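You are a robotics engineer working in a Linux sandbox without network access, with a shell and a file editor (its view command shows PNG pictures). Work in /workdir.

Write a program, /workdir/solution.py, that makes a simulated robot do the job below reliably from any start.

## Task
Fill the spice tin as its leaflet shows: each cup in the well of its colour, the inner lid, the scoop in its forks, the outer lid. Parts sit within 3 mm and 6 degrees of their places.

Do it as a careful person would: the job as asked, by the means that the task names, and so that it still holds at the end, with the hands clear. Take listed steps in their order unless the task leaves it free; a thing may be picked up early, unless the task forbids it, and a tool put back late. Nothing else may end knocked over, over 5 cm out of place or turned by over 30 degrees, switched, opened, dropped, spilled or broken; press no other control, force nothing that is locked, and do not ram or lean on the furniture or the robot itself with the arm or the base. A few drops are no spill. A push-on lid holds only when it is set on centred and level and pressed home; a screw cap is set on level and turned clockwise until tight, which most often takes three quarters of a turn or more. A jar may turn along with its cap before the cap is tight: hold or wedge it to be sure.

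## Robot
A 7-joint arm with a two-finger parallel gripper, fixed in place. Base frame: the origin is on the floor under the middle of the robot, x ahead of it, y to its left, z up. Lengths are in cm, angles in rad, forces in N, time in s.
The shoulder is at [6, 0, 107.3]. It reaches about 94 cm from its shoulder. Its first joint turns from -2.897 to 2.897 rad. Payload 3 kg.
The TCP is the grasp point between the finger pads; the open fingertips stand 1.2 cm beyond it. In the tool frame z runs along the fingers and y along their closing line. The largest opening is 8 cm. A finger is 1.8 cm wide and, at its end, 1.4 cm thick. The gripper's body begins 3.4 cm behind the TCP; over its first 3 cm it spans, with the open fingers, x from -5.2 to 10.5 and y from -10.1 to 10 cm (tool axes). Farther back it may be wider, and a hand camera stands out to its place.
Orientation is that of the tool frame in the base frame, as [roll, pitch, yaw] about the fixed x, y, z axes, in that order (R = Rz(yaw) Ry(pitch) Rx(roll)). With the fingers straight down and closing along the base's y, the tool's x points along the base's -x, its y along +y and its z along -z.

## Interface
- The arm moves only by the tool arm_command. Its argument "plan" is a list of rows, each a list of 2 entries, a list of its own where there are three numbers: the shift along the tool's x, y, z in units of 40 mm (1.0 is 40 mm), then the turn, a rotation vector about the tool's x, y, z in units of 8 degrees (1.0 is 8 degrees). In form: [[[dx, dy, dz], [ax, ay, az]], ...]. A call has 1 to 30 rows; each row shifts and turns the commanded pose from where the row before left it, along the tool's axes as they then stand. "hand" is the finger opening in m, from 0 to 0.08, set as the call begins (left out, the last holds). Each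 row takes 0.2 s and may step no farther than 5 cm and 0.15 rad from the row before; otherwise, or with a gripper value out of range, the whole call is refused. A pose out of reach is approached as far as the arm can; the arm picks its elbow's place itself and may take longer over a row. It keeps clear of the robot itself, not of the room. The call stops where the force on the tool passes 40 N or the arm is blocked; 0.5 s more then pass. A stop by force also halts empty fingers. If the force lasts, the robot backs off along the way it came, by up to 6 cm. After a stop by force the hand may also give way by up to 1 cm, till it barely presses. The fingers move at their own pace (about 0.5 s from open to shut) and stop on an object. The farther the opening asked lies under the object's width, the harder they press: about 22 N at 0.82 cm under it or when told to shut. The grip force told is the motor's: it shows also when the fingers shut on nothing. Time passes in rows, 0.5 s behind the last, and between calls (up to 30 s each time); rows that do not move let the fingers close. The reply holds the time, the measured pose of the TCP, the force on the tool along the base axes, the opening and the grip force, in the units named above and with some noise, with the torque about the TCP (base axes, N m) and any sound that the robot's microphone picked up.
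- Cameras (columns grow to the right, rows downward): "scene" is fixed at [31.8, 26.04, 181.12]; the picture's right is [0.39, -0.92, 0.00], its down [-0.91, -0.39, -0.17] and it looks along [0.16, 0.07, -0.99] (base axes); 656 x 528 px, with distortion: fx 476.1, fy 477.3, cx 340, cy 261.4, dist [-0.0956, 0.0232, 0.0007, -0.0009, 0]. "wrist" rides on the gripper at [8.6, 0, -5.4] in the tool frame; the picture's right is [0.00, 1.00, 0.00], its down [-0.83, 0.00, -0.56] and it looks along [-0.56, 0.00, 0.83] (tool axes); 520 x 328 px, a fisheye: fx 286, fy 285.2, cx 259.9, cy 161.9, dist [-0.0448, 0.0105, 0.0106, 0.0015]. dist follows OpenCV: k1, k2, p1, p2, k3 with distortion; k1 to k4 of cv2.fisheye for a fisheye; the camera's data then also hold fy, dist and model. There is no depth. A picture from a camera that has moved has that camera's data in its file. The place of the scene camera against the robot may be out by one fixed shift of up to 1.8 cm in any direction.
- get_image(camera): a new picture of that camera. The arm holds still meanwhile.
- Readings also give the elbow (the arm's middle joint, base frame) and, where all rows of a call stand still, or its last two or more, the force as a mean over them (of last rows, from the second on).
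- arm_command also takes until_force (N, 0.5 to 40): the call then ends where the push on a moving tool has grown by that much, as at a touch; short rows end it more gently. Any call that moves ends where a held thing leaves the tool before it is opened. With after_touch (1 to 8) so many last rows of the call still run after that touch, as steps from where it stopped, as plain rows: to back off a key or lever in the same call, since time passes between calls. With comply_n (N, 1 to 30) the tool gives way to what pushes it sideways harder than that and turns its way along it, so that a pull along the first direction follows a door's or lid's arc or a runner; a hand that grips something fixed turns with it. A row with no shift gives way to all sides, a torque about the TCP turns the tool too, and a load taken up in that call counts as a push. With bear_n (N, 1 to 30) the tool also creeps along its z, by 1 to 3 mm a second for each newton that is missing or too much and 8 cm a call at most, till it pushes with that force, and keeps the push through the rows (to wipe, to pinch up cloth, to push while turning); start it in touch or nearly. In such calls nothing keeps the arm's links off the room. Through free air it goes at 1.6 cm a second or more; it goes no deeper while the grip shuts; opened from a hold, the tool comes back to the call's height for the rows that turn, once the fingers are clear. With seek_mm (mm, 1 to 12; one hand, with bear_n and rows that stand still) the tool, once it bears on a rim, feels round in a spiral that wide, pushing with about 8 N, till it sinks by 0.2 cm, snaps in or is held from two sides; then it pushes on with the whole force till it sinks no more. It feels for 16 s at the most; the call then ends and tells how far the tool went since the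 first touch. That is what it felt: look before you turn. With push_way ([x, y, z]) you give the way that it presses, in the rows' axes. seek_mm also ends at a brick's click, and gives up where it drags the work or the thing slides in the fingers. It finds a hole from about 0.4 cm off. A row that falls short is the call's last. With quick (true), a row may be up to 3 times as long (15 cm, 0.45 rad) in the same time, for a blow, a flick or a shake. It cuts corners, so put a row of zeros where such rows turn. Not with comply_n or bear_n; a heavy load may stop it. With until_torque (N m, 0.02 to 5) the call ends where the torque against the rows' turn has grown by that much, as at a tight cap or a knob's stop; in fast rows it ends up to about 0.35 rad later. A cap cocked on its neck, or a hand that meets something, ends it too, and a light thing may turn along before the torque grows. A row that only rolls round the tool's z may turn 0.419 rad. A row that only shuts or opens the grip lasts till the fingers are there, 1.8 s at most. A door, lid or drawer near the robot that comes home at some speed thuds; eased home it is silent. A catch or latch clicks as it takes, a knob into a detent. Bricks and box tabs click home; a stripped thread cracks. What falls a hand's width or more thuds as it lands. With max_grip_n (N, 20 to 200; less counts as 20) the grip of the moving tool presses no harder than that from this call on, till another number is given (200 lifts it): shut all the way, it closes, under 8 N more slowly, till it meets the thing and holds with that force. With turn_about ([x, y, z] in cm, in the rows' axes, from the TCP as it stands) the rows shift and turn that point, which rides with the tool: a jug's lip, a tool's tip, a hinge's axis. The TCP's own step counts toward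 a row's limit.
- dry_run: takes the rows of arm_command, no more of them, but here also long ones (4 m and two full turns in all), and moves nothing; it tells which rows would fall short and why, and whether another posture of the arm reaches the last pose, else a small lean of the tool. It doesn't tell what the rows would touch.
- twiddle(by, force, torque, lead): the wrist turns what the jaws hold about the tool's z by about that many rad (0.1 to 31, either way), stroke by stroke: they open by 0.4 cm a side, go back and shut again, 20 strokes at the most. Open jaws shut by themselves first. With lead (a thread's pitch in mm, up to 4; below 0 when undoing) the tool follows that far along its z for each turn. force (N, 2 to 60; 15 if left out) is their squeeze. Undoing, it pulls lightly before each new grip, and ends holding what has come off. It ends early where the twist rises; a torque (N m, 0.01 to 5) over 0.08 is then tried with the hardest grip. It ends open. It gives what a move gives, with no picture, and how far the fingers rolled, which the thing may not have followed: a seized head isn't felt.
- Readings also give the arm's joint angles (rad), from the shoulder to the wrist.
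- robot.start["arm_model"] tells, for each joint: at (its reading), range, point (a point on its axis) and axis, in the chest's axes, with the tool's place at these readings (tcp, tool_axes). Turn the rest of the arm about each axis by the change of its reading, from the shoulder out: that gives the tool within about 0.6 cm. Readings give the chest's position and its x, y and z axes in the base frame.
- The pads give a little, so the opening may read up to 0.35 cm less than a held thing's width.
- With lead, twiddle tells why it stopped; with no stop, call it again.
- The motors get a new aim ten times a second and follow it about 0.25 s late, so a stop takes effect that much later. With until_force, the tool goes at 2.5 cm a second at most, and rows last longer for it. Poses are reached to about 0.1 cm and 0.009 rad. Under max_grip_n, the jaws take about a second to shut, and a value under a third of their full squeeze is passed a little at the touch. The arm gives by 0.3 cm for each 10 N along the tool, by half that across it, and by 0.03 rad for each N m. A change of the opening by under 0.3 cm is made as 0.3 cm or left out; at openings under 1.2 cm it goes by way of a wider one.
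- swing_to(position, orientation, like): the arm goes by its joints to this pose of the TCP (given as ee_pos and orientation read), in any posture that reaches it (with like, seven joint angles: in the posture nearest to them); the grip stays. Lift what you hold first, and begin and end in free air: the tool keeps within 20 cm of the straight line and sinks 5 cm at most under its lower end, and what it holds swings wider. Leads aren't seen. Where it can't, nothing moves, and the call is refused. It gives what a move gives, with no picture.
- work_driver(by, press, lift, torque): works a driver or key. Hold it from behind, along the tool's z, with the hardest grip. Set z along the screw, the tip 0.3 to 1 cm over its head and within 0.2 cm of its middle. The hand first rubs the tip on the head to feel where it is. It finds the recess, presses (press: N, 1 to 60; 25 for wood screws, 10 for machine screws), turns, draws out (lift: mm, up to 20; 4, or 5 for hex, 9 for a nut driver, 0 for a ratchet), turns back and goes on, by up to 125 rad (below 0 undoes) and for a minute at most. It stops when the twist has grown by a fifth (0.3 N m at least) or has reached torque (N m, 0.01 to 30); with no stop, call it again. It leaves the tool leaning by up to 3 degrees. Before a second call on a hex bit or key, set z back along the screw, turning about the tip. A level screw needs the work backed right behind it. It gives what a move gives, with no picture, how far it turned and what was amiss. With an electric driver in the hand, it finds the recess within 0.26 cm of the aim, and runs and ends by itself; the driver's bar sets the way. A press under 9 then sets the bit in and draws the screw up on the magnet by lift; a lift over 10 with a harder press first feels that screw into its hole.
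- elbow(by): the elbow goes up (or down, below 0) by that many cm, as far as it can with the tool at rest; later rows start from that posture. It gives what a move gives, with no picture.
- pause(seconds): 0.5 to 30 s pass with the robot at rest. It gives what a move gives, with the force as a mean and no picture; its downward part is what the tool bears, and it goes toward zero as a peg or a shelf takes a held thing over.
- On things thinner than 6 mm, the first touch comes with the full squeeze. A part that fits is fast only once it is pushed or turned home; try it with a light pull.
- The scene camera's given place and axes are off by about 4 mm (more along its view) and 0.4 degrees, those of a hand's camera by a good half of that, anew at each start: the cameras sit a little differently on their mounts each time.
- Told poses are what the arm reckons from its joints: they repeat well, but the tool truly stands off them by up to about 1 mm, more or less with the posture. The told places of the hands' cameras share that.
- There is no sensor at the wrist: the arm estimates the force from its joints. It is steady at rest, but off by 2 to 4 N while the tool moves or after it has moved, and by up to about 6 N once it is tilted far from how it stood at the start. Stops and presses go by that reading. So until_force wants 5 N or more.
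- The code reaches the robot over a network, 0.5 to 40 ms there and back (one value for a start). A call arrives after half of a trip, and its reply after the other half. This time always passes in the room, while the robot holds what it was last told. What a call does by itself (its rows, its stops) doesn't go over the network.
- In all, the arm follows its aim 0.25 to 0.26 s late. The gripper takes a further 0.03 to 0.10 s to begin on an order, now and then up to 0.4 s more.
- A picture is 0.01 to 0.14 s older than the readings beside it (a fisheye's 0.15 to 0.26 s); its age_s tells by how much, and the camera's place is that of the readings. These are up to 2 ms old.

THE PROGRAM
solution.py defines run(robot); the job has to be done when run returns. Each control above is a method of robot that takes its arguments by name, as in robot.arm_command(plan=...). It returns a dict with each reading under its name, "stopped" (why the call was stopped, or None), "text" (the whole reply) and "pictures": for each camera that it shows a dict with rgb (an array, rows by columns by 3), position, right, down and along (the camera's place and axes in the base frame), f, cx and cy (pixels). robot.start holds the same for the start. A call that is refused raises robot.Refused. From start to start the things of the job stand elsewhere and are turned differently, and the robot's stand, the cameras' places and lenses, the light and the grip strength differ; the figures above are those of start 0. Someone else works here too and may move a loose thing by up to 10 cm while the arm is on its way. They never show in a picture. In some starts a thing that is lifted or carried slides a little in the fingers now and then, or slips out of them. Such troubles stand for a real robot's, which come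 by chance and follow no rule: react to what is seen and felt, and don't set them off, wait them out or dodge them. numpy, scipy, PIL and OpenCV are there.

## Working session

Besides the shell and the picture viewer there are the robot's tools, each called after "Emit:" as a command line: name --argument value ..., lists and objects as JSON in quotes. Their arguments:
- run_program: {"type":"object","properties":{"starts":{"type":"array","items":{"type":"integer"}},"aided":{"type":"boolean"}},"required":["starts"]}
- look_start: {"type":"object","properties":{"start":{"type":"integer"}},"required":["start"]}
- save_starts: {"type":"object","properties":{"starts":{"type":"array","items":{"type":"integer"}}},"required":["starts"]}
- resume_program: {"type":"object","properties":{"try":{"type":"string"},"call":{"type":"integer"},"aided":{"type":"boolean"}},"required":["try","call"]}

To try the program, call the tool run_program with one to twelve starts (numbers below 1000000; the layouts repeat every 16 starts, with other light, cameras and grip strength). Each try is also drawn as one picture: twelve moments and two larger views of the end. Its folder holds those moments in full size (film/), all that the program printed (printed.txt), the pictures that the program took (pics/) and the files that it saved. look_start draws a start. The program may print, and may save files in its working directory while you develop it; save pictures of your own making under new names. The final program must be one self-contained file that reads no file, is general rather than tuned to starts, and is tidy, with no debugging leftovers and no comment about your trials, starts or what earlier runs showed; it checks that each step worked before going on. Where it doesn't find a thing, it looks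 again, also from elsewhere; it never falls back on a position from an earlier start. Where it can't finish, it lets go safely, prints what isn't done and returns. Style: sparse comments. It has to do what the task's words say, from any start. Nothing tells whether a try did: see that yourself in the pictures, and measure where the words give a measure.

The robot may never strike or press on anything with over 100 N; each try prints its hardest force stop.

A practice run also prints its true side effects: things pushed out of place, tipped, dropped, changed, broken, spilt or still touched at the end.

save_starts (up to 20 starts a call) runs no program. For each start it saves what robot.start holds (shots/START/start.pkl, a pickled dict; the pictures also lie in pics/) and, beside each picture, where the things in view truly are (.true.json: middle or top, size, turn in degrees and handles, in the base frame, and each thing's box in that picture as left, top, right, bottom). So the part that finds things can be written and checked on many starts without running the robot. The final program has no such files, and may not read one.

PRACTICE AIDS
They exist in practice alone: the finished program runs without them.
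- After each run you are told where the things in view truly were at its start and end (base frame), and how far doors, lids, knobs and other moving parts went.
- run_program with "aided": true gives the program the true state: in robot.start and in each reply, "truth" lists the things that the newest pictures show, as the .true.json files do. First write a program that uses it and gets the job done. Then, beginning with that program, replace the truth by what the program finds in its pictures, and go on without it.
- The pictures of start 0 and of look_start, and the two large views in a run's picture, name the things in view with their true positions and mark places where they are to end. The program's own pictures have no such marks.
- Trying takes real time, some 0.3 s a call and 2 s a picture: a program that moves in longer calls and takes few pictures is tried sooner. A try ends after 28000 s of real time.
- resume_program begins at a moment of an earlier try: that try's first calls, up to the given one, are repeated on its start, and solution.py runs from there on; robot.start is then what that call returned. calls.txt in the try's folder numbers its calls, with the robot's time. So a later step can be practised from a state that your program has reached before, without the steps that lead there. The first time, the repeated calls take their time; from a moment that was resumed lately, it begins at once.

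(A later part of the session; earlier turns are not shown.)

```bash
cd /workdir && ls && ls dev runs | head -150 && wc -l dev/p*.py
```

```text
__pycache__
dev
pics
runs
shots
solution.py
start0
dev:
bak
base.py
build.sh
bundle.py
check.py
collect.py
data.py
dbg_rec.py
drops.py
ed.py
fallen.pkl
hv.py
lib.py
m1.py
m2.py
m3.py
m4.py
mont.py
moved.py
p0_head.py
p1_shapes.py
p2_view.py
p3_find.py
p4_arm.py
p5_plan.py
p6_job.py
pv.py
redo.py
s1.py
s2.py
scooponly.py
show.py
slip.py
slip_cups.py
slip_lids.py
t1.py
t10.py
t11.py
t12.py
t13.py
t14.py
t2.py
t20.py
t21.py
t22.py
t23.py
t24.py
t25.py
t26.py
t27.py
t28.py
t29.py
t3.py
t30.py
t31.py
t32.py
t33.py
t4.py
t40.py
t41.py
t42.py
t5.py
t50.py
t51.py
t52.py
t53.py
t54.py
t55.py
t56.py
t57.py
t58.py
t59.py
t6.py
t7.py
t8.py
t9.py
topple.py
vis.py
x_leaf.py
x_reach.py

runs:
002_start4
003_start0
004_start14
005_start14
006_start10
006_start15
006_start4
006_start6
007_start16
007_start17
007_start18
007_start19
007_start21
007_start23
007_start24
007_start25
007_start27
007_start28
007_start29
007_start30
008_start0
009_start6
010_start0
010_start6
011_start0
012_start0
013_start1
013_start3
013_start6
013_start7
014_start1
014_start2
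014_start5
014_start6
015_start0
015_start15
015_start3
015_start6
016_start15
016_start4
016_start7
016_start8
017_start10
017_start11
017_start15
017_start9
018_start12
018_start13
018_start14
018_start17
018_start18
018_start21
019_start0
019_start5
020_start0
020_start5
021_start12
021_start14
021_start21
022_start32
022_start33
022_start34
022_start35
022_start36
022_start37
022_start38
022_start39
   91 dev/p0_head.py
  139 dev/p1_shapes.py
  132 dev/p2_view.py
  146 dev/p3_find.py
  151 dev/p4_arm.py
  113 dev/p5_plan.py
  482 dev/p6_job.py
   15 dev/pv.py
 1269 total
```

```bash
cd /workdir/dev && cat build.sh && cat p0*.py p1*.py p2*.py
```

```text
#!/bin/bash
cd /workdir/dev
if [ "$1" = final ]; then cat p[0-9]_*.py > ../solution.py; else cat p[0-9]_*.py dbg_rec.py $1 > ../solution.py; fi
python -m py_compile ../solution.py && wc -l ../solution.py
"""Fills the spice tin: middle cup, six ring cups, inner lid, scoop, outer lid.

Lengths are in cm and angles in rad; a pose is a 4 x 4 matrix. Parts are found in the hand
camera's pictures by fitting the edges of their known shapes.
"""
from collections import namedtuple
from contextlib import suppress
from functools import lru_cache
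from itertools import product

import cv2
import numpy as np
from scipy.spatial.transform import Rotation

DEG = np.pi / 180
X, Y, Z = np.eye(3)


class Trouble(Exception):
    """A step that did not work out and may be tried again."""


class Lost(Exception):
    """The job can't be finished."""


# ---------------------------------------------------------------- geometry

def shift(x=0.0, y=0.0, z=0.0):
    pose = np.eye(4)
    pose[:3, 3] = x, y, z
    return pose


def turn(vector):
    pose = np.eye(4)
    pose[:3, :3] = cv2.Rodrigues(np.array(vector, float))[0]
    return pose


def moved(pose, step):
    return pose @ shift(*step[:3]) @ turn(step[3:])


def step_to(start, end):
    step = inverse(start) @ end
    return np.array([*step[:3, 3], *Rotation.from_matrix(step[:3, :3]).as_rotvec()])


def between(start, end, share):
    return moved(start, share * step_to(start, end))


def inverse(pose):
    return np.linalg.inv(pose)


def apply(pose, points):
    return np.asarray(points) @ pose[:3, :3].T + pose[:3, 3]


def unit(vectors):
    return vectors / (np.linalg.norm(vectors, axis=-1, keepdims=True) + 1e-12)


def wrap(angle, middle=0.0):
    return (angle - middle + np.pi) % (2 * np.pi) - np.pi + middle


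def yaw_of(pose):
    return np.arctan2(pose[..., 1, 0] - pose[..., 0, 1], pose[..., 0, 0] + pose[..., 1, 1])


def tilt_of(pose):
    return np.arccos(np.clip(pose[..., 2, 2], -1, 1))


def levelled(pose):
    return shift(*pose[:3, 3]) @ turn(yaw_of(pose) * Z)


def squared(pose):
    """The same axis with y level; one that is nearly upright or level is made so."""
    tilt = tilt_of(pose)
    square = np.round(tilt / (90 * DEG)) * 90 * DEG
    heading = np.arctan2(pose[1, 2], pose[0, 2])
    return shift(*pose[:3, 3]) @ turn(heading * Z) @ turn((square if abs(tilt - square) < 5 * DEG else tilt) * Y)


def apart(a, b):
    return np.linalg.norm(a[:2, 3] - b[:2, 3])


# ---------------------------------------------------------------- shapes

COUNTER, BOARD = 74.0, 74.8
CUPS = {"turmeric cup": (172, 110, 20), "chilli cup": (160, 52, 36), "cardamom cup": (92, 95, 41),
        "salt cup": (214, 195, 161), "cumin cup": (87, 54, 30), "mustard seed cup": (53, 45, 36),
        "rose petal cup": (150, 67, 73)}
LIGHT_WOOD, DARK_WOOD, BLACK = (174, 123, 66), (148, 101, 54), (34, 27, 21)
WELLS = dict(zip(CUPS, [shift(z=0.4)] + [turn(i * 60 * DEG * Z) @ shift(5.785, 0, 0.4) for i in range(6)]))
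CUP_RADIUS, CUP_HEIGHT = 2.28, 3.6
FORKS_X, FORKS_Y = (0.0, -2.6), -4.7

# A cylinder or tube that stands on its pose; one with no height is glass and hides nothing.
Drum = namedtuple("Drum", "pose radius height bore", defaults=[-1.0])

# edges: rows of point, direction, the side that it shows from (zero for any) and bulge
#   (the outline of a rounded part lies that far beside the point)
# patches: points with their colour
# radii, rise: the circles that the part is spotted by, and their height over its origin
# level: the height of the origin at rest
# spread: how far a first guess of the pose may be off
# turns: how many ways round to try
# flip: the move that turns over a part which looks much the same upside down
# bar: the score that a fit has to pass
Shape = namedtuple("Shape", "edges drums patches radii rise level spread turns flip bar", defaults=[None, 0.45])


def ring(radius, z, x=0.0, y=0.0, bulge=0.0):
    angles = np.linspace(0, 2 * np.pi, int(14 + 9 * radius), endpoint=False)
    return np.array([[x + radius * cos, y + radius * sin, z, -sin, cos, 0, 0, 0, 0, bulge]
                     for cos, sin in zip(np.cos(angles), np.sin(angles))])


def line(start, end, side=(0, 0, 0), bulge=0.0):
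    way = np.subtract(end, start)
    count = int(np.linalg.norm(way) / 0.25) + 1
    return np.array([[*(start + way * (i + 0.5) / count), *unit(way), *side, bulge] for i in range(count)])


def block(middle, size, rounding=0.0):
    """The upper and lower edges of a box; of rounded ones only those that make its outline."""
    half, edges = np.array(size) / 2 - rounding, []
    for side, up in product((X, Y, -X, -Y), (Z, -Z)):
        centre, along = middle + (side + up) * half, np.cross(Z, side) * half
        shows = side if up[2] < 0 else -side * (rounding > 0)
        edges.append(line(centre - along, centre + along, shows, rounding))
    return np.vstack(edges)


def dab(radius, z, x=0.0, y=0.0):
    return np.array([[x + radius * np.cos(a), y + radius * np.sin(a), z] for a in np.arange(12) * 30 * DEG])


def streak(start, end):
    return np.linspace(start, end, 12)


def placed(pose, drums):
    return [drum._replace(pose=pose @ drum.pose) for drum in drums]


def within(drums, point, margin):
    """Whether the point lies in one of the drums, or closer to it than the margin."""
    for drum in drums:
        x, y, z = apply(inverse(drum.pose), point)
        if max(np.hypot(x, y) - drum.radius, drum.bore - np.hypot(x, y), z - drum.height, -z) < margin:
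            return True
    return False


def edges_at(pose, edges):
    points, ways, sides, bulges = np.hsplit(edges, [3, 6, 9])
    return apply(pose, points), ways @ pose[:3, :3].T, sides @ pose[:3, :3].T, bulges


def cup(colour):
    """The origin is the middle of the rim."""
    edges = [ring(CUP_RADIUS, 0), ring(2.04, 0), ring(CUP_RADIUS, -3.28), ring(2.04, -CUP_HEIGHT),
             line([0, 0, -3.2], [0, 0, -0.4], bulge=2.27)[::2], line([0, 0, -3.2], [0, 0, -0.4], bulge=-2.27)[::2]]
    drums = [Drum(shift(z=-3.55), 2.04, 0.4), Drum(shift(z=-3.23), CUP_RADIUS, 2.7),
             Drum(shift(z=-0.6), CUP_RADIUS, 0.6, 2.04)]
    return Shape(np.vstack(edges), drums, [(dab(0.8, -0.5), colour)],
                 radii=(2.1,), rise=-0.1, level=BOARD + CUP_HEIGHT, spread=(1, 1, 0.5, 0.2, 0.2, 1e-3), turns=1,
                 flip=shift(z=-CUP_HEIGHT) @ turn(np.pi * Y))


def inner_lid(forks=FORKS_X):
    edges, drums, patches = [ring(8.73, 0.79), ring(0.99, 2.38)], [Drum(shift(), 8.73, 0.79), Drum(shift(), 0.99, 2.38)], []
    for x in forks:
        edges.append(block([x, FORKS_Y, 0.93], [0.59, 2.18, 0.24]))
        patches.append((streak([x, FORKS_Y - 0.5, 1.05], [x, FORKS_Y + 0.5, 1.05]), DARK_WOOD))
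        for y in (FORKS_Y - 0.89, FORKS_Y + 0.89):
            corners = product((x - 0.295, x + 0.295), (y - 0.2, y + 0.2))
            edges += [block([x, y, 1.335], [0.59, 0.4, 0.57]), *(line([*xy, 1.05], [*xy, 1.62]) for xy in corners)]
            drums.append(Drum(shift(x, y), 0.3, 1.62))
    return Shape(np.vstack(edges), drums, patches,
                 radii=(8.73,), rise=0.8, level=BOARD, spread=(1, 1, 0.5, 0.05, 0.05, 0.2), turns=45, bar=0.39)


def outer_lid():
    edges = [ring(9.16, 3.79), ring(9.14, 0.0), ring(6.54, 3.59), ring(1.37, 5.75), ring(1.32, 4.36)]
    drums = [Drum(shift(), 9.16, 3.6, 8.9), Drum(shift(z=3.3), 9.16, 0.4, 6.54), Drum(shift(z=3.6), 6.54, 0),
             Drum(shift(z=4.36), 1.35, 1.39)]
    return Shape(np.vstack(edges), drums, [(dab(0.9, 5.75), BLACK)],
                 radii=(6.54, 9.16), rise=3.7, level=BOARD, spread=(1, 1, 0.5, 0.05, 0.05, 1e-3), turns=1)


def scoop():
    """The origin lies on the handle's axis, in the middle of the bowl."""
    handle = block([-3.14, 0, 0], [5.08, 1.2, 1.05], rounding=0.2)
    edges = [handle[handle[:, 0] < -1.3], ring(1.22, 0.52), ring(0.98, 0.55)]
    drums = [Drum(shift(z=-0.55), 1.1, 1.1), Drum(shift(-5.5) @ turn(90 * DEG * Y), 0.45, 4.4)]
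    return Shape(np.vstack(edges), drums, [(streak([-4.9, 0, 0.55], [-1.7, 0, 0.55]), LIGHT_WOOD)],
                 radii=(1.0, 1.22), rise=0.55, level=BOARD + 1.1, spread=(1, 1, 0.5, 0.05, 0.05, 0.2), turns=36)


SHAPES = {**{name: cup(colour) for name, colour in CUPS.items()},
          "inner lid": inner_lid(), "scoop": scoop(), "outer lid": outer_lid()}


def tin(seated):
    """The tin with the parts that are in it, given as poses in its own axes."""
    edges, drums, patches = [ring(8.77, 4.78), ring(8.475, 4.76)], [Drum(shift(), 8.77, 4.8, 8.475)], []
    if "inner lid" in seated:
        edges, seated = [ring(9.0, 3.4, bulge=0.2)], {name: seated[name] for name in seated if name not in CUPS}
    else:
        for name, well in WELLS.items():
            drums.append(Drum(well, 2.57, 1.0, 2.36))
            if name not in seated:
                edges += [ring(2.073, 0.41, *well[:2, 3]), ring(2.363, 1.37, *well[:2, 3])]
                patches.append((dab(1.0, 0.41, *well[:2, 3]), 0.7 * np.array(CUPS[name]) + 5))
    for name, pose in seated.items():
        part = inner_lid(forks=()) if name == "inner lid" and "scoop" in seated else SHAPES[name]
        edges.append(np.hstack(edges_at(pose, part.edges)))
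        drums += placed(pose, part.drums)
        patches += [(apply(pose, points), colour) for points, colour in part.patches]
    return Shape(np.vstack(edges), drums, patches,
                 radii=(8.65,), rise=4.9, level=COUNTER, spread=(1, 1, 0.2, 0.004, 0.004, 0.2), turns=48, bar=0.42)


# ---------------------------------------------------------------- camera

Fit = namedtuple("Fit", "pose score")


def finger_drums(gap):
    parts = [(0.5, 0.8, -1.0, 0.88, 2.3), (-0.5, 0.8, -1.0, 0.88, 2.3), (0, 1.8, -3.4, 1.7, 2.7), (0, 3.2, -4.4, 2.1, 2.5)]
    return [Drum(shift(x, side * (gap / 2 + out), z), radius, height)
            for side in (-1, 1) for x, out, z, radius, height in parts]


def hidden(points, eye, drums, skin=0.07):
    """Which points the drums hide from the eye; a point in a drum's skin is not hidden by that alone."""
    inward = inverse(np.array([drum.pose for drum in drums]))
    radius, height, bore = np.array([drum[1:] for drum in drums]).T[..., None]
    start = inward[:, :3, :3] @ points.T + inward[:, :3, 3:]
    way = inward[:, :3, :3] @ (eye - points).T + 1e-9
    square = (way[:, :2] ** 2).sum(1)
    nearest = -(start[:, :2] * way[:, :2]).sum(1) / square
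    outer, inner = (np.sqrt(np.maximum(nearest ** 2 - ((start[:, :2] ** 2).sum(1) - size ** 2) / square, 0))
                    for size in (radius - skin, np.maximum(bore + skin, 0)))
    foot, top = -start[:, 2] / way[:, 2], (np.maximum(height - skin, 0) - start[:, 2]) / way[:, 2]
    enters = np.maximum(np.minimum(foot, top).clip(0, 1), nearest - outer)
    leaves = np.minimum(np.maximum(foot, top).clip(0, 1), nearest + outer)
    return ((enters < leaves) & ((enters < nearest - inner) | (leaves > nearest + inner))).any(0)


class View:
    """One picture of the hand camera. mount is the camera's error of place and turn; blockers hide parts of it."""

    def __init__(self, picture, mount, blockers):
        self.image = cv2.GaussianBlur(np.asarray(picture["rgb"], np.float32), (0, 0), 0.7)
        axes = np.column_stack([picture["right"], picture["down"], picture["along"]])
        self.told = shift(*picture["position"]) @ turn(Rotation.from_matrix(axes).as_rotvec())
        self.focal = np.array([picture["f"], picture["fy"]])
        self.middle = np.array([picture["cx"], picture["cy"]])
        self.lens = [*picture["dist"][::-1], 1.0]
        self.blockers = blockers
        self.remount(mount)

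    def remount(self, mount):
        self.mount = mount
        self.pose = moved(self.told, mount)
        self.eye = self.pose[:3, 3]

    def project(self, points):
        local = (points - self.eye) @ self.pose[:3, :3]
        off = np.hypot(local[..., 0], local[..., 1]) + 1e-9
        angle = np.arctan2(off, local[..., 2])
        scale = angle * np.polyval(self.lens, angle ** 2) / off
        return local[..., :2] * scale[..., None] * self.focal + self.middle

    def colours(self, pixels):
        return cv2.remap(self.image, pixels.astype(np.float32), None, cv2.INTER_LINEAR, borderMode=cv2.BORDER_REPLICATE)

    def sees(self, points, drums=()):
        pixels = self.project(points)
        seen = ((pixels > 3) & (pixels < np.array(self.image.shape[1::-1]) - 4)).all(-1)
        seen[seen] = ~hidden(points[seen], self.eye, [*self.blockers, *drums])
        return seen

    def outline(self, shape, pose):
        """The visible edge points of a shape, with their directions."""
        points, ways, sides, bulges = edges_at(pose, shape.edges)
        points = points + bulges * unit(np.cross(ways, self.eye - points))
        seen = self.sees(points, placed(pose, shape.drums)) & ((sides * (self.eye - points)).sum(1) >= 0)
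        return points[seen], ways[seen]

    def match(self, points, ways, reach):
        """Seeks an edge across each point: its offset in pixels, its clearness, and the pixels per cm of shift."""
        near = self.project(points[:, None] + 0.01 * np.vstack([[0, 0, 0], np.eye(3)]))
        pixels, rates = near[:, 0], (near[:, 1:] - near[:, :1]) / 0.01
        along = unit(np.einsum("ni,nij->nj", ways, rates))
        across = along[:, ::-1] * [-1, 1]
        steps = np.arange(-reach - 1, reach + 1.01, 0.25)
        cut = pixels[:, None] + across[:, None] * steps[:, None]
        before, behind = self.colours(cut - along[:, None]), self.colours(cut + along[:, None])
        profile = (before + behind) / 2
        slope = np.linalg.norm(profile[:, 4:] - profile[:, :-4], axis=2)
        askew = np.linalg.norm(behind - before, axis=2)[:, 3:-3] / 2
        left, middle, right = slope[:, :-2], slope[:, 1:-1], slope[:, 2:]
        clear = (middle >= left) * (middle > right) * middle ** 2 / (middle ** 2 + 4 * askew ** 2 + 9)
        offsets = steps[3:-3] + 0.125 * np.clip((right - left) / (np.abs(2 * middle - left - right) + 1e-6), -1, 1)
        best = np.arange(len(points)), (clear * np.sqrt(middle) * np.exp(-0.5 * (offsets / reach) ** 2)).argmax(1)
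        return offsets[best], clear[best], np.einsum("nij,nj->ni", rates, across)


def fit(shape, guess, views, spread, start=None, reaches=(6, 4, 3, 2, 1.5), calibrate=False):
    """Fits the pose to the pictures' edges; spread tells how far it may be off the guess, in its own axes."""
    stiffness = 1 / np.array([*spread, *[0.3] * 3, *[0.008] * 3]) ** 2
    free = 12 if calibrate else 6
    pose, score = guess if start is None else start, 0.0
    for reach in reaches:
        found = []
        for view in views:
            points, ways = view.outline(shape, pose)
            if len(points):
                offsets, clear, rates = view.match(points, ways, reach)
                slopes = [sign * part @ frame[:3, :3] for sign, frame in [(1, pose), (-1, view.pose)]
                          for part in (rates, np.cross(points - frame[:3, 3], rates))]
                found.append(np.column_stack([offsets, clear, *slopes]))
        if sum(map(len, found)) < 0.12 * len(shape.edges):
            return Fit(guess, 0.0)
        found = np.vstack(found)
        offsets, clear, slopes = found[:, 0], found[:, 1], found[:, 2:2 + free]
        pull = (stiffness * [*step_to(guess, pose), *views[0].mount])[:free]
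        step = np.zeros(free)
        for _ in range(8):
            weights = clear / (1 + ((offsets - slopes @ step) / (0.3 * reach)) ** 2)
            step = np.linalg.solve(slopes.T * weights @ slopes + np.diag(stiffness[:free]),
                                   slopes.T @ (weights * offsets) - pull)
        pose = moved(pose, step[:6])
        for view in views if calibrate else []:
            view.remount(view.mount + step[6:])
        score = np.mean(clear * np.exp(-0.5 * ((offsets - slopes @ step) / 0.7) ** 2))
    return Fit(pose, score)


def best_of(fits):
    return max(fits, key=lambda found: found.score)


def polish(shape, guess, views, spread, scatter):
    """The best of many fits from scattered starts; one alone may catch on the wrong edges."""
    chance = np.random.default_rng(0)
    best = fit(shape, guess, views, spread)
    for size, count in [(1.0, 20), (0.5, 10), (0.25, 6)]:
        starts = [moved(best.pose, size * chance.normal(size=6) * scatter) for _ in range(count)]
        best = best_of([best] + [fit(shape, guess, views, spread, start, (5, 3, 2, 2, 1.5)) for start in starts])
    return best
```

```bash
cd /workdir/dev && cat p3*.py p4*.py
```

```text
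# ---------------------------------------------------------------- finding

TOPPLED = 45 * DEG
SAME_COLOUR, NEAR_COLOUR = 0.28, 0.38


def edge_field(image):
    """At each pixel the way across the edge there, with its angle doubled; the length tells how clear it is."""
    dx, dy = (cv2.Sobel(image, -1, *order, scale=0.125) for order in [(1, 0), (0, 1)])
    weight = 1 / ((dx * dx + dy * dy).sum(2) + 6)
    return (dx * dx - dy * dy).sum(2) * weight, (2 * dx * dy).sum(2) * weight


def plane_round(view, frame, reach, cell):
    """A grid on the frame's floor, round the point under the camera."""
    x, y, _ = apply(inverse(frame), view.eye)
    span = np.arange(-reach, reach, cell)
    return apply(frame, np.dstack([*np.meshgrid(x + span, y + span), np.zeros([len(span)] * 2)]))


@lru_cache(32)
def circles(view, radii, plane):
    """Poses of circles of these radii in a plane (place and turn), each with the share of it that shows as an edge."""
    frame, cell = moved(np.eye(4), plane), min(0.09 + 0.03 * radii[0], 0.25)
    grid = plane_round(view, frame, 10 + 1.1 * (view.eye[2] - plane[2]), cell)
    seen = cv2.erode(view.sees(grid).astype(np.float32), None)
    fields = [field * seen for field in edge_field(view.colours(view.project(grid)))]
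    reach = int(max(radii) / cell) + 3
    y, x = np.mgrid[-reach:reach + 1, -reach:reach + 1]
    band = sum(np.exp(-0.5 * (np.hypot(x, y) - radius / cell) ** 2) for radius in radii)
    band /= band.sum()
    double = 2 * np.arctan2(y, x)
    total, shown = (sum(cv2.filter2D(image, -1, kernel, borderType=cv2.BORDER_CONSTANT) for image, kernel in pairs)
                    for pairs in [zip(fields, (band * np.cos(double), band * np.sin(double))), [(seen, band)]])
    share = total / np.maximum(shown, 0.8)
    peaks = (share == cv2.dilate(share, np.ones((15, 15)))) & (share > 0.3)
    return [(part, shift(*point) @ turn(plane[3:])) for part, point in zip(share[peaks], grid[peaks])]


def flat(*heights):
    return [(0, 0, height, 0, 0, 0) for height in heights]


def standing_circles(view, radius, height):
    """Poses of circles that stand on edge and face the camera, with their middles at this height; the clearest first."""
    grid = plane_round(view, shift(z=height), *np.array([1.8, 0.02]) * (view.eye[2] - height))
    faces = [turn(heading * Z) @ turn(90 * DEG * Y) for heading in np.arange(24) * 15 * DEG]
    field = cv2.GaussianBlur(np.dstack(edge_field(view.image)), (0, 0), 1.0) @ [1, 1j]
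    seen, shares = view.sees(grid), np.zeros([len(faces), *grid.shape[:2]], np.float32)
    for face, share in zip(faces, shares):
        where = seen & (unit(view.eye - grid) @ face[:3, 2] > 0.4)
        pixels = view.project(grid[where][:, None] + apply(face, dab(radius, 0)))
        along = (np.roll(pixels, 1, 1) - np.roll(pixels, -1, 1)) @ [1, 1j]
        columns, rows = np.moveaxis(pixels.round().astype(int).clip(0, np.array(field.shape[::-1]) - 1), -1, 0)
        share[where] = -(field[rows, columns] * along.conj() / along).real.mean(1)
    best, which = shares.max(0), shares.argmax(0)
    peaks = (best == cv2.dilate(best, np.ones((7, 7)))) & (best > 0.3)
    return [shift(*grid[peaks][i]) @ faces[which[peaks][i]] for i in np.argsort(-best[peaks])]


def off_colour(shape, poses, views):
    """For each pose, how far the patches are from their colours; infinite if they are hidden."""
    spots, wanted = (np.array(column) for column in zip(*shape.patches))
    points = np.array([apply(pose, spots) for pose in poses])
    misses = []
    for view in views:
        seen = np.array([view.sees(some, placed(pose, shape.drums)) for some, pose in zip(points, poses)])
        colours = view.colours(view.project(points).reshape(len(poses), -1, 2)).reshape(points.shape)
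        red, green, blue = np.moveaxis(np.log((colours + 8) / (wanted[:, None] + 8)), -1, 0)
        miss = np.linalg.norm([red - green, blue - green, 0.125 * (red + green + blue)], axis=0)
        misses.append(np.ma.array(miss, mask=~seen | (seen.mean(2, keepdims=True) < 0.45)))
    return np.ma.median(np.ma.median(np.ma.concatenate(misses, 2), 2), 1).filled(np.inf)


def facing(views, point):
    """The two views that look most steeply down on the point."""
    seeing = [view for view in views if view.sees(point[None])[0]]
    return sorted(seeing, key=lambda view: -unit(view.eye - point)[2])[:2]


def ways_round(shape, origin, views, count):
    """Merits and fitted poses of a part turned about its origin, for so many of the turns with the best colours."""
    near = facing(views, apply(origin, shape.rise * Z))
    if not near:
        return []
    guesses = [origin @ turn(2 * np.pi * i / shape.turns * Z) for i in range(shape.turns)]
    misses = off_colour(shape, guesses, near[:1])
    fits = [fit(shape, guesses[i], near, shape.spread) for i in np.argsort(misses)[:count] if misses[i] < NEAR_COLOUR]
    return [(score - 0.7 * off_colour(shape, [pose], near)[0], pose) for pose, score in fits]


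def spot(shape, views, planes):
    """Likely poses of a part in the pictures, with its origin in one of these planes; the likeliest first."""
    raised = [(x, y, z + shape.rise, *lean) for x, y, z, *lean in planes]
    marks = [mark for view, plane in product(views, raised) for mark in circles(view, shape.radii, plane)]
    tried, ranked = [], []
    for _, mark in sorted(marks, key=lambda mark: -mark[0])[:120]:
        if all(np.linalg.norm(mark - other) > 0.7 for other in tried):
            tried.append(mark)
            ranked += ways_round(shape, mark @ shift(z=-shape.rise), views, 3)
    for pose in best_apart(ranked)[:2]:
        ranked += ways_round(shape, pose, views, shape.turns)
    return best_apart(ranked)


def spot_fallen(shape, views, guesses):
    """Likely poses of a part that has dropped near the first guess and may lie at any height, aslant or toppled."""
    if shape.flip is None:
        leans = [20 * DEG * turn(way * Z)[:3, 0] for way in np.arange(8) * 45 * DEG]
        aslant = [(*guesses[0][:2, 3], COUNTER + height, *lean) for height, lean in product((2.8, 4.2), leans)]
        return spot(shape, views, flat(*COUNTER + np.arange(0.4, 7, 1.3)) + aslant)
    guesses, ranked = list(guesses), []
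    for view, surface in product(views, COUNTER + np.array([0, 0.8, 1.6])):
        marks = sorted(circles(view, shape.radii, *flat(surface + CUP_HEIGHT)), key=lambda mark: -mark[0])
        guesses += standing_circles(view, shape.radii[0], surface + CUP_RADIUS)[:12] + [mark for _, mark in marks[:8]]
    for guess in guesses:
        pose, score = best_of(fit(shape, start, views, shape.spread) for start in (guess, guess @ shape.flip))
        miss = off_colour(shape, [pose], views)[0]
        ranked.append((score - 0.7 * (miss if np.isfinite(miss) else 0.15), pose))
    return best_apart(ranked)


def best_apart(ranked):
    poses = []
    for merit, pose in sorted(ranked, key=lambda entry: -entry[0]):
        if merit > 0.2 and all(apart(pose, other) > 2 for other in poses):
            poses.append(pose)
    return poses


def confirm(shape, guess, views):
    """The part's exact pose, or None if the pictures don't bear the guess out."""
    scatter = np.array(shape.spread) * [0.1, 0.1, 0.3, 1, 1, 0.1]
    fits = [polish(shape, guess, views, shape.spread, scatter)]
    if shape.flip is not None:
        fits.append(polish(shape, fits[0].pose @ shape.flip, views, shape.spread, scatter))
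    misses = off_colour(shape, [found.pose for found in fits], views)
    best = np.argmax([found.score + 0.04 * found.pose[2, 2] for found in fits] + 0.1 * (misses < SAME_COLOUR))
    (pose, score), miss = fits[best], misses[best]
    shaded = tilt_of(pose) > TOPPLED and (miss < NEAR_COLOUR or np.isinf(miss))
    each = sorted(fit(shape, pose, [view], [1e-3] * 6, reaches=(1.5,)).score for view in views)
    clear = score > shape.bar and min(each[-2:]) > 0.77 * shape.bar
    sunken = apply(pose, shape.edges[:, :3])[:, 2].min() < COUNTER - 0.6
    return pose if clear and (miss < SAME_COLOUR or shaded) and not sunken else None
# ---------------------------------------------------------------- arm

SHOULDER = np.array([6.0, 0.0, 107.3])
WRIST_BACK, WRIST_SIDE = 20.7, 8.8
STRETCH = (23.5, 71.6)
TWIST = (-124 * DEG, 222 * DEG)
FINGERS_DOWN = turn(np.pi * Y)
CAMERA_PLACE, CAMERA_PITCH = np.array([8.6, 0.0, -5.4]), 34 * DEG


def tool_pose(point, heading, lean=0.0):
    """The camera looks toward heading; a positive lean points the fingers that way too."""
    return shift(*point) @ turn(heading * Z) @ turn(-lean * Y) @ FINGERS_DOWN


def bearing(point):
    return np.arctan2(point[..., 1] - SHOULDER[1], point[..., 0] - SHOULDER[0])


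def twist_of(tool):
    """The hand's heading against the way from the shoulder to it."""
    return wrap(yaw_of(tool @ FINGERS_DOWN) - bearing(tool[..., :3, 3]), np.mean(TWIST))


def stretch_of(tool):
    """How far the wrist is from the shoulder."""
    x, y, z = np.einsum("...ij,...i->j...", tool[..., :3, :3], SHOULDER - tool[..., :3, 3])
    return np.hypot(np.hypot(x, y) - WRIST_SIDE, z + WRIST_BACK)


def reachable(tool, spare=0.0):
    stretch, twist = stretch_of(tool), twist_of(tool)
    return (STRETCH[0] <= stretch) & (stretch <= STRETCH[1] - spare) & (TWIST[0] <= twist) & (twist <= TWIST[1])


def in_range(poses):
    return [pose for pose in poses if np.linalg.norm(pose[:3, 3] - SHOULDER) < 98]


def view_pose(target, twist, pitch, distance):
    """A reachable pose whose camera aims at target, as near as may be to this pitch from the vertical."""
    heading = bearing(target) + twist
    for angle in sorted(np.arange(0, 62, 2) * DEG, key=lambda a: abs(a - pitch)):
        eye = target - distance * apply(turn(heading * Z), [np.sin(angle), 0, -np.cos(angle)])
        tool = tool_pose(eye, heading, angle - CAMERA_PITCH) @ shift(*-CAMERA_PLACE)
        if reachable(tool, spare=1):
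            return tool
    raise Trouble("a place is out of sight")


def arc(start, end):
    """The way from start to end round the shoulder, with the wrist turning within its range."""
    def split(tool):
        x, y = tool[:2, 3] - SHOULDER[:2]
        way, twist = bearing(tool[:3, 3]), twist_of(tool)
        slant = step_to(turn((way + twist) * Z), tool @ FINGERS_DOWN)[3:]
        return np.array([np.hypot(x, y), way, tool[2, 3], twist, *slant])

    first, last = split(start), split(end)
    limit = max(stretch_of(start), stretch_of(end), STRETCH[1] - 2)

    def at(share):
        radius, way, height, twist, *slant = first + share * (last - first)
        spoke, hand = shift(*SHOULDER[:2], height) @ turn(way * Z), turn(twist * Z) @ turn(slant) @ FINGERS_DOWN
        too_far = max(stretch_of(spoke @ shift(radius) @ hand) - limit, 0)
        return spoke @ shift(radius - too_far) @ hand
    return at


def row(start, end):
    step = step_to(start, end)
    return [(step[:3] / 4).tolist(), (step[3:] / (8 * DEG)).tolist()]


class Arm:
    """Keeps track of the measured pose and of the commanded one (aim), from which the rows count."""

    def __init__(self, robot):
        self.robot = robot
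        self.note(robot.start)
        self.aim = self.pose

    def note(self, reply):
        self.pose = shift(*reply["ee_pos"]) @ turn(Rotation.from_euler("xyz", reply["orientation"]).as_rotvec())
        self.gap = reply["finger_gap"]
        self.joints = reply["joint angles"]
        self.stopped = reply["stopped"]

    def miss(self, tool):
        return np.linalg.norm(self.pose[:3, 3] - tool[:3, 3])

    def follow(self, path, **options):
        """Runs through the poses; false if the robot stopped on the way."""
        for first in range(0, len(path), 30):
            part = path[first:first + 30]
            try:
                self.note(self.robot.arm_command(plan=[row(a, b) for a, b in zip([self.aim] + part, part)], **options))
            except self.robot.Refused as refusal:
                raise Trouble(f"a move was refused ({refusal})") from refusal
            if self.stopped:
                self.aim = self.pose
                return False
            self.aim = part[-1]
        astray = self.miss(self.aim) > 0.4 or np.linalg.norm(step_to(self.aim, self.pose)[3:]) > 1.5 * DEG
        self.aim = self.pose if astray else between(self.aim, self.pose, 0.3)
        return True

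    def move(self, tool, pace=3.5):
        """A smooth move through free air."""
        way = arc(self.aim, tool)
        probe = [way(share) for share in np.linspace(0, 1, 11)]
        steps = [step_to(a, b) for a, b in zip(probe, probe[1:])]
        length = 10 * max(max(np.linalg.norm(step[:3]) / pace, np.linalg.norm(step[3:]) / 0.14) for step in steps)
        count = int(1.5 * length) + 1
        path = [way(3 * s * s - 2 * s ** 3) for s in np.arange(1, count + 1) / count]
        if not self.follow(path + [tool] * 3):
            raise Trouble(f"a move was stopped ({self.stopped})")
        if self.miss(tool) > 0.6:
            raise Trouble("a move fell short")

    def settle(self, tool):
        """Moves there and works off the joints' stiction."""
        for _ in range(3):
            self.move(tool)
            if apart(self.pose, tool) < 0.06:
                break

    def feel(self, tool, force, stride=0.4):
        """A straight, slow move that ends at a touch; true if there was one."""
        count = int(np.linalg.norm(tool[:3, 3] - self.aim[:3, 3]) / stride) + 1
        return not self.follow([between(self.aim, tool, (i + 1) / count) for i in range(count)], until_force=force)

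    def unwind(self):
        """The elbow creeps round from move to move; this brings it back before a joint reaches its end."""
        if abs(self.joints[2]) < 1.0:
            return
        way = bearing(self.pose[:3, 3])
        tool = tool_pose(SHOULDER + apply(turn(way * Z), [40, 0, -3]), way)
        with suppress(Trouble):
            self.move(tool)
        with suppress(self.robot.Refused):
            angles = Rotation.from_matrix(tool[:3, :3]).as_euler("xyz")
            self.note(self.robot.swing_to(position=tool[:3, 3].tolist(), orientation=angles.tolist(),
                                          like=[float(way), 0, 0, 2.2, 0, 0.9, 0]))
            self.aim = self.pose

    def at_height(self, z):
        return shift(z=z - self.aim[2, 3]) @ self.aim

    def fingers(self, gap):
        self.follow([self.aim] * 3, hand=float(np.clip(gap, 0, 8)) / 100)
```

```bash
cd /workdir/dev && cat p5*.py
```

```text
# ---------------------------------------------------------------- grasps

# width, opening, release: finger gaps when holding, taking and letting go
# bites: where on the part the pads' middles may close, the best first
# pitch: how far the hand may lean against the part at the tin, in degrees
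# leans: how far it may pitch and roll against a part that is only set aside
# spins: how many ways round the hand may stand to the part
# play: how far the part may sit off its planned pose in the fingers
# foot: how far the part reaches below its origin
# depth: how far it sinks into its place
# proud: how high over its place it may stand to be let go
# slack: how far beside its place it may be seen to count as in it
# wrong_way: the cost of setting the part down turned otherwise than its place
Grip = namedtuple("Grip", "width opening release bites pitch leans spins play foot depth proud slack wrong_way")
CUP_GRIP = Grip(4.55, 6.0, 5.0, [(x, 0, z) for z in (-1.4, -1.0, -0.6, -2.0, -2.6) for x in (0, -0.33, 0.33)],
                pitch=16, leans=(180, 0), spins=24, play=(0.3, 0.04, 0.5, 0.005, 0.15, 1e-3),
                foot=CUP_HEIGHT, depth=1.0, proud=0.45, slack=0.3, wrong_way=0)
GRIPS = {**dict.fromkeys(CUPS, CUP_GRIP),
         "inner lid": Grip(2.0, 3.6, 3.0, [(0, 0, 1.65), (0, 0, 1.85)],
                           pitch=44, leans=(44, 0), spins=24, play=(0.1, 0.1, 0.3, 0.03, 0.03, 0.02),
                           foot=0, depth=0.6, proud=0.3, slack=0.4, wrong_way=12),
         "scoop": Grip(1.1, 2.6, 2.0, [(-3.49, 0, 0.4)],
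                       pitch=0, leans=(44, 20), spins=2, play=(0.02, 0.04, 0.3, 0.01, 0.12, 0.01),
                       foot=0.55, depth=0.7, proud=0.35, slack=0.2, wrong_way=np.inf),
         "outer lid": Grip(2.75, 4.4, 3.8, [(0, 0, 4.7), (0, 0, 4.95)],
                           pitch=44, leans=(44, 0), spins=24, play=(0.15, 0.04, 0.3, 0.005, 0.05, 1e-3),
                           foot=0, depth=1.5, proud=0.7, slack=0.4, wrong_way=0)}
PAD_MIDDLE, FINGERTIP = 0.6, 1.2
MOST_LEAN, TIP = 46 * DEG, 64 * DEG


def hand_lines(gap):
    """Short lines of three points through the fingers and under the hand's body, and which are the body's."""
    fingers = [[[x, side * (gap / 2 + share * max(1.4, 1.05 + 0.52 * up)), FINGERTIP - up] for share in (0, 0.5, 1)]
               for x, side, up in product((-0.9, 0.9), (-1, 1), (0, 0.7, 1.2, 2, 2.8))]
    body = [[[x, y + step, -3.4] for step in (-2.5, 0, 2.5)] for x, y in product(np.linspace(-5.2, 10.5, 6), (-7.5, 0, 7.5))]
    return np.array(fingers + body), np.array([[False]] * len(fingers) + [[True]] * len(body))


def awkwardness(all_tools, gap, drums):
    """The cost of each tool pose: infinite if out of reach or in collision."""
    costs, lean = np.full(all_tools.shape[:-2], np.inf), np.pi - tilt_of(all_tools)
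    chosen = (lean < MOST_LEAN) & reachable(all_tools) & reachable(shift(z=8) @ all_tools)
    tools, (lines, body) = all_tools[chosen], hand_lines(gap)
    wanted, needed = np.where(body, 1.5, 0.5), np.where(body, 0.5, -0.1)
    points = lines @ np.swapaxes(tools[:, None, :3, :3], 2, 3) + tools[:, None, None, :3, 3]
    lowest = points[..., 2][:, body[:, 0]].min((1, 2))
    possible = lowest > BOARD + 0.7
    cost = ((twist_of(tools) / (110 * DEG)) ** 2 + lean[chosen] * (1 + lean[chosen]) + 0.25 * np.maximum(82 - lowest, 0)
            + 0.3 * np.maximum(stretch_of(tools) - STRETCH[1] + 4, 0))
    for drum in drums:
        if (np.linalg.norm(tools[:, :3, 3] - drum.pose[:3, 3], axis=1) < drum.radius + 18).any():
            x, y, z = np.moveaxis(apply(inverse(drum.pose), points), -1, 0)
            out = np.hypot(x, y)
            within = np.where(body, -1, drum.bore) - out.max(2, keepdims=True)
            beyond = np.where(body, out, out.min(2, keepdims=True)) - drum.radius
            room = np.maximum(np.maximum(within, beyond), np.maximum(z - drum.height, -z - 1))
            cost += 3 * np.maximum(1 - room / wanted, 0).max((1, 2)) ** 2
            possible &= (room > needed).all((1, 2))
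    costs[chosen] = np.where(possible, cost, np.inf)
    return costs


def spins(grip):
    return np.array([turn(2 * np.pi * i / grip.spins * Z) for i in range(grip.spins)])


def plan_grasp(name, pose, targets, drums, leans, whim):
    """A grasp with which the part can also be left on one of the targets, or None; whim varies the choice.

    It is given as the part's pose, turned to suit the hand if the part is round, and the tool's pose.
    """
    grip = GRIPS[name]
    options = list(product(grip.bites, *(np.arange(-most, most + 1, 4) * DEG for most in leans)))
    grasps = np.array([shift(*bite) @ turn(roll * X) @ turn(pitch * Y) @ FINGERS_DOWN @ shift(z=-PAD_MIDDLE)
                       for bite, pitch, roll in options])
    hub = shift(*grip.bites[0][:2])
    ways = hub @ spins(grip) @ inverse(hub)
    grasps = ways @ grasps[:, None]
    cost = awkwardness(pose @ grasps, grip.opening, drums + placed(pose, SHAPES[name].drums))
    cost += np.array([[np.abs(np.subtract(bite, grip.bites[0])).sum() + 3 * abs(roll)] for bite, _, roll in options])
    useful = np.isfinite(cost).any(1)
    leave = np.min([awkwardness(target @ grasps[useful], grip.release, drums) for target in targets], axis=0)
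    cost[useful] += 1.2 * np.minimum(leave, leave.min(1, keepdims=True) + grip.wrong_way)
    cost += whim * np.random.default_rng().random(cost.shape)
    option, spin = np.unravel_index(cost.argmin(), cost.shape)
    if np.isinf(cost[option, spin]):
        return None
    return pose @ ways[spin] if grip.wrong_way == 0 else pose, pose @ grasps[option, spin]


def plan_seat(name, hold, targets, drums):
    """The pose on one of the targets in which the held part can best be set down."""
    grip = GRIPS[name]
    seats = np.array(targets)[:, None] @ spins(grip)
    cost = awkwardness(seats @ inverse(hold), grip.release, drums)
    cost[:, 1:] += grip.wrong_way
    if np.isinf(cost.min()):
        raise Trouble(f"there is no room to set the {name} down")
    return seats[np.unravel_index(cost.argmin(), cost.shape)]


def underside(name, pose):
    tilt = tilt_of(pose)
    return pose[2, 3] - GRIPS[name].foot * max(np.cos(tilt), 0) - max(SHAPES[name].radii) * np.sin(tilt)


def tipped(name, spot, tilt):
    """The poses of a part that touches down on the spot with this tilt, facing every way."""
    pose = turn(tilt * Y) @ shift(z=CUP_HEIGHT / 2)
    return list(spot @ spins(CUP_GRIP) @ shift(z=-underside(name, pose)) @ pose)
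```

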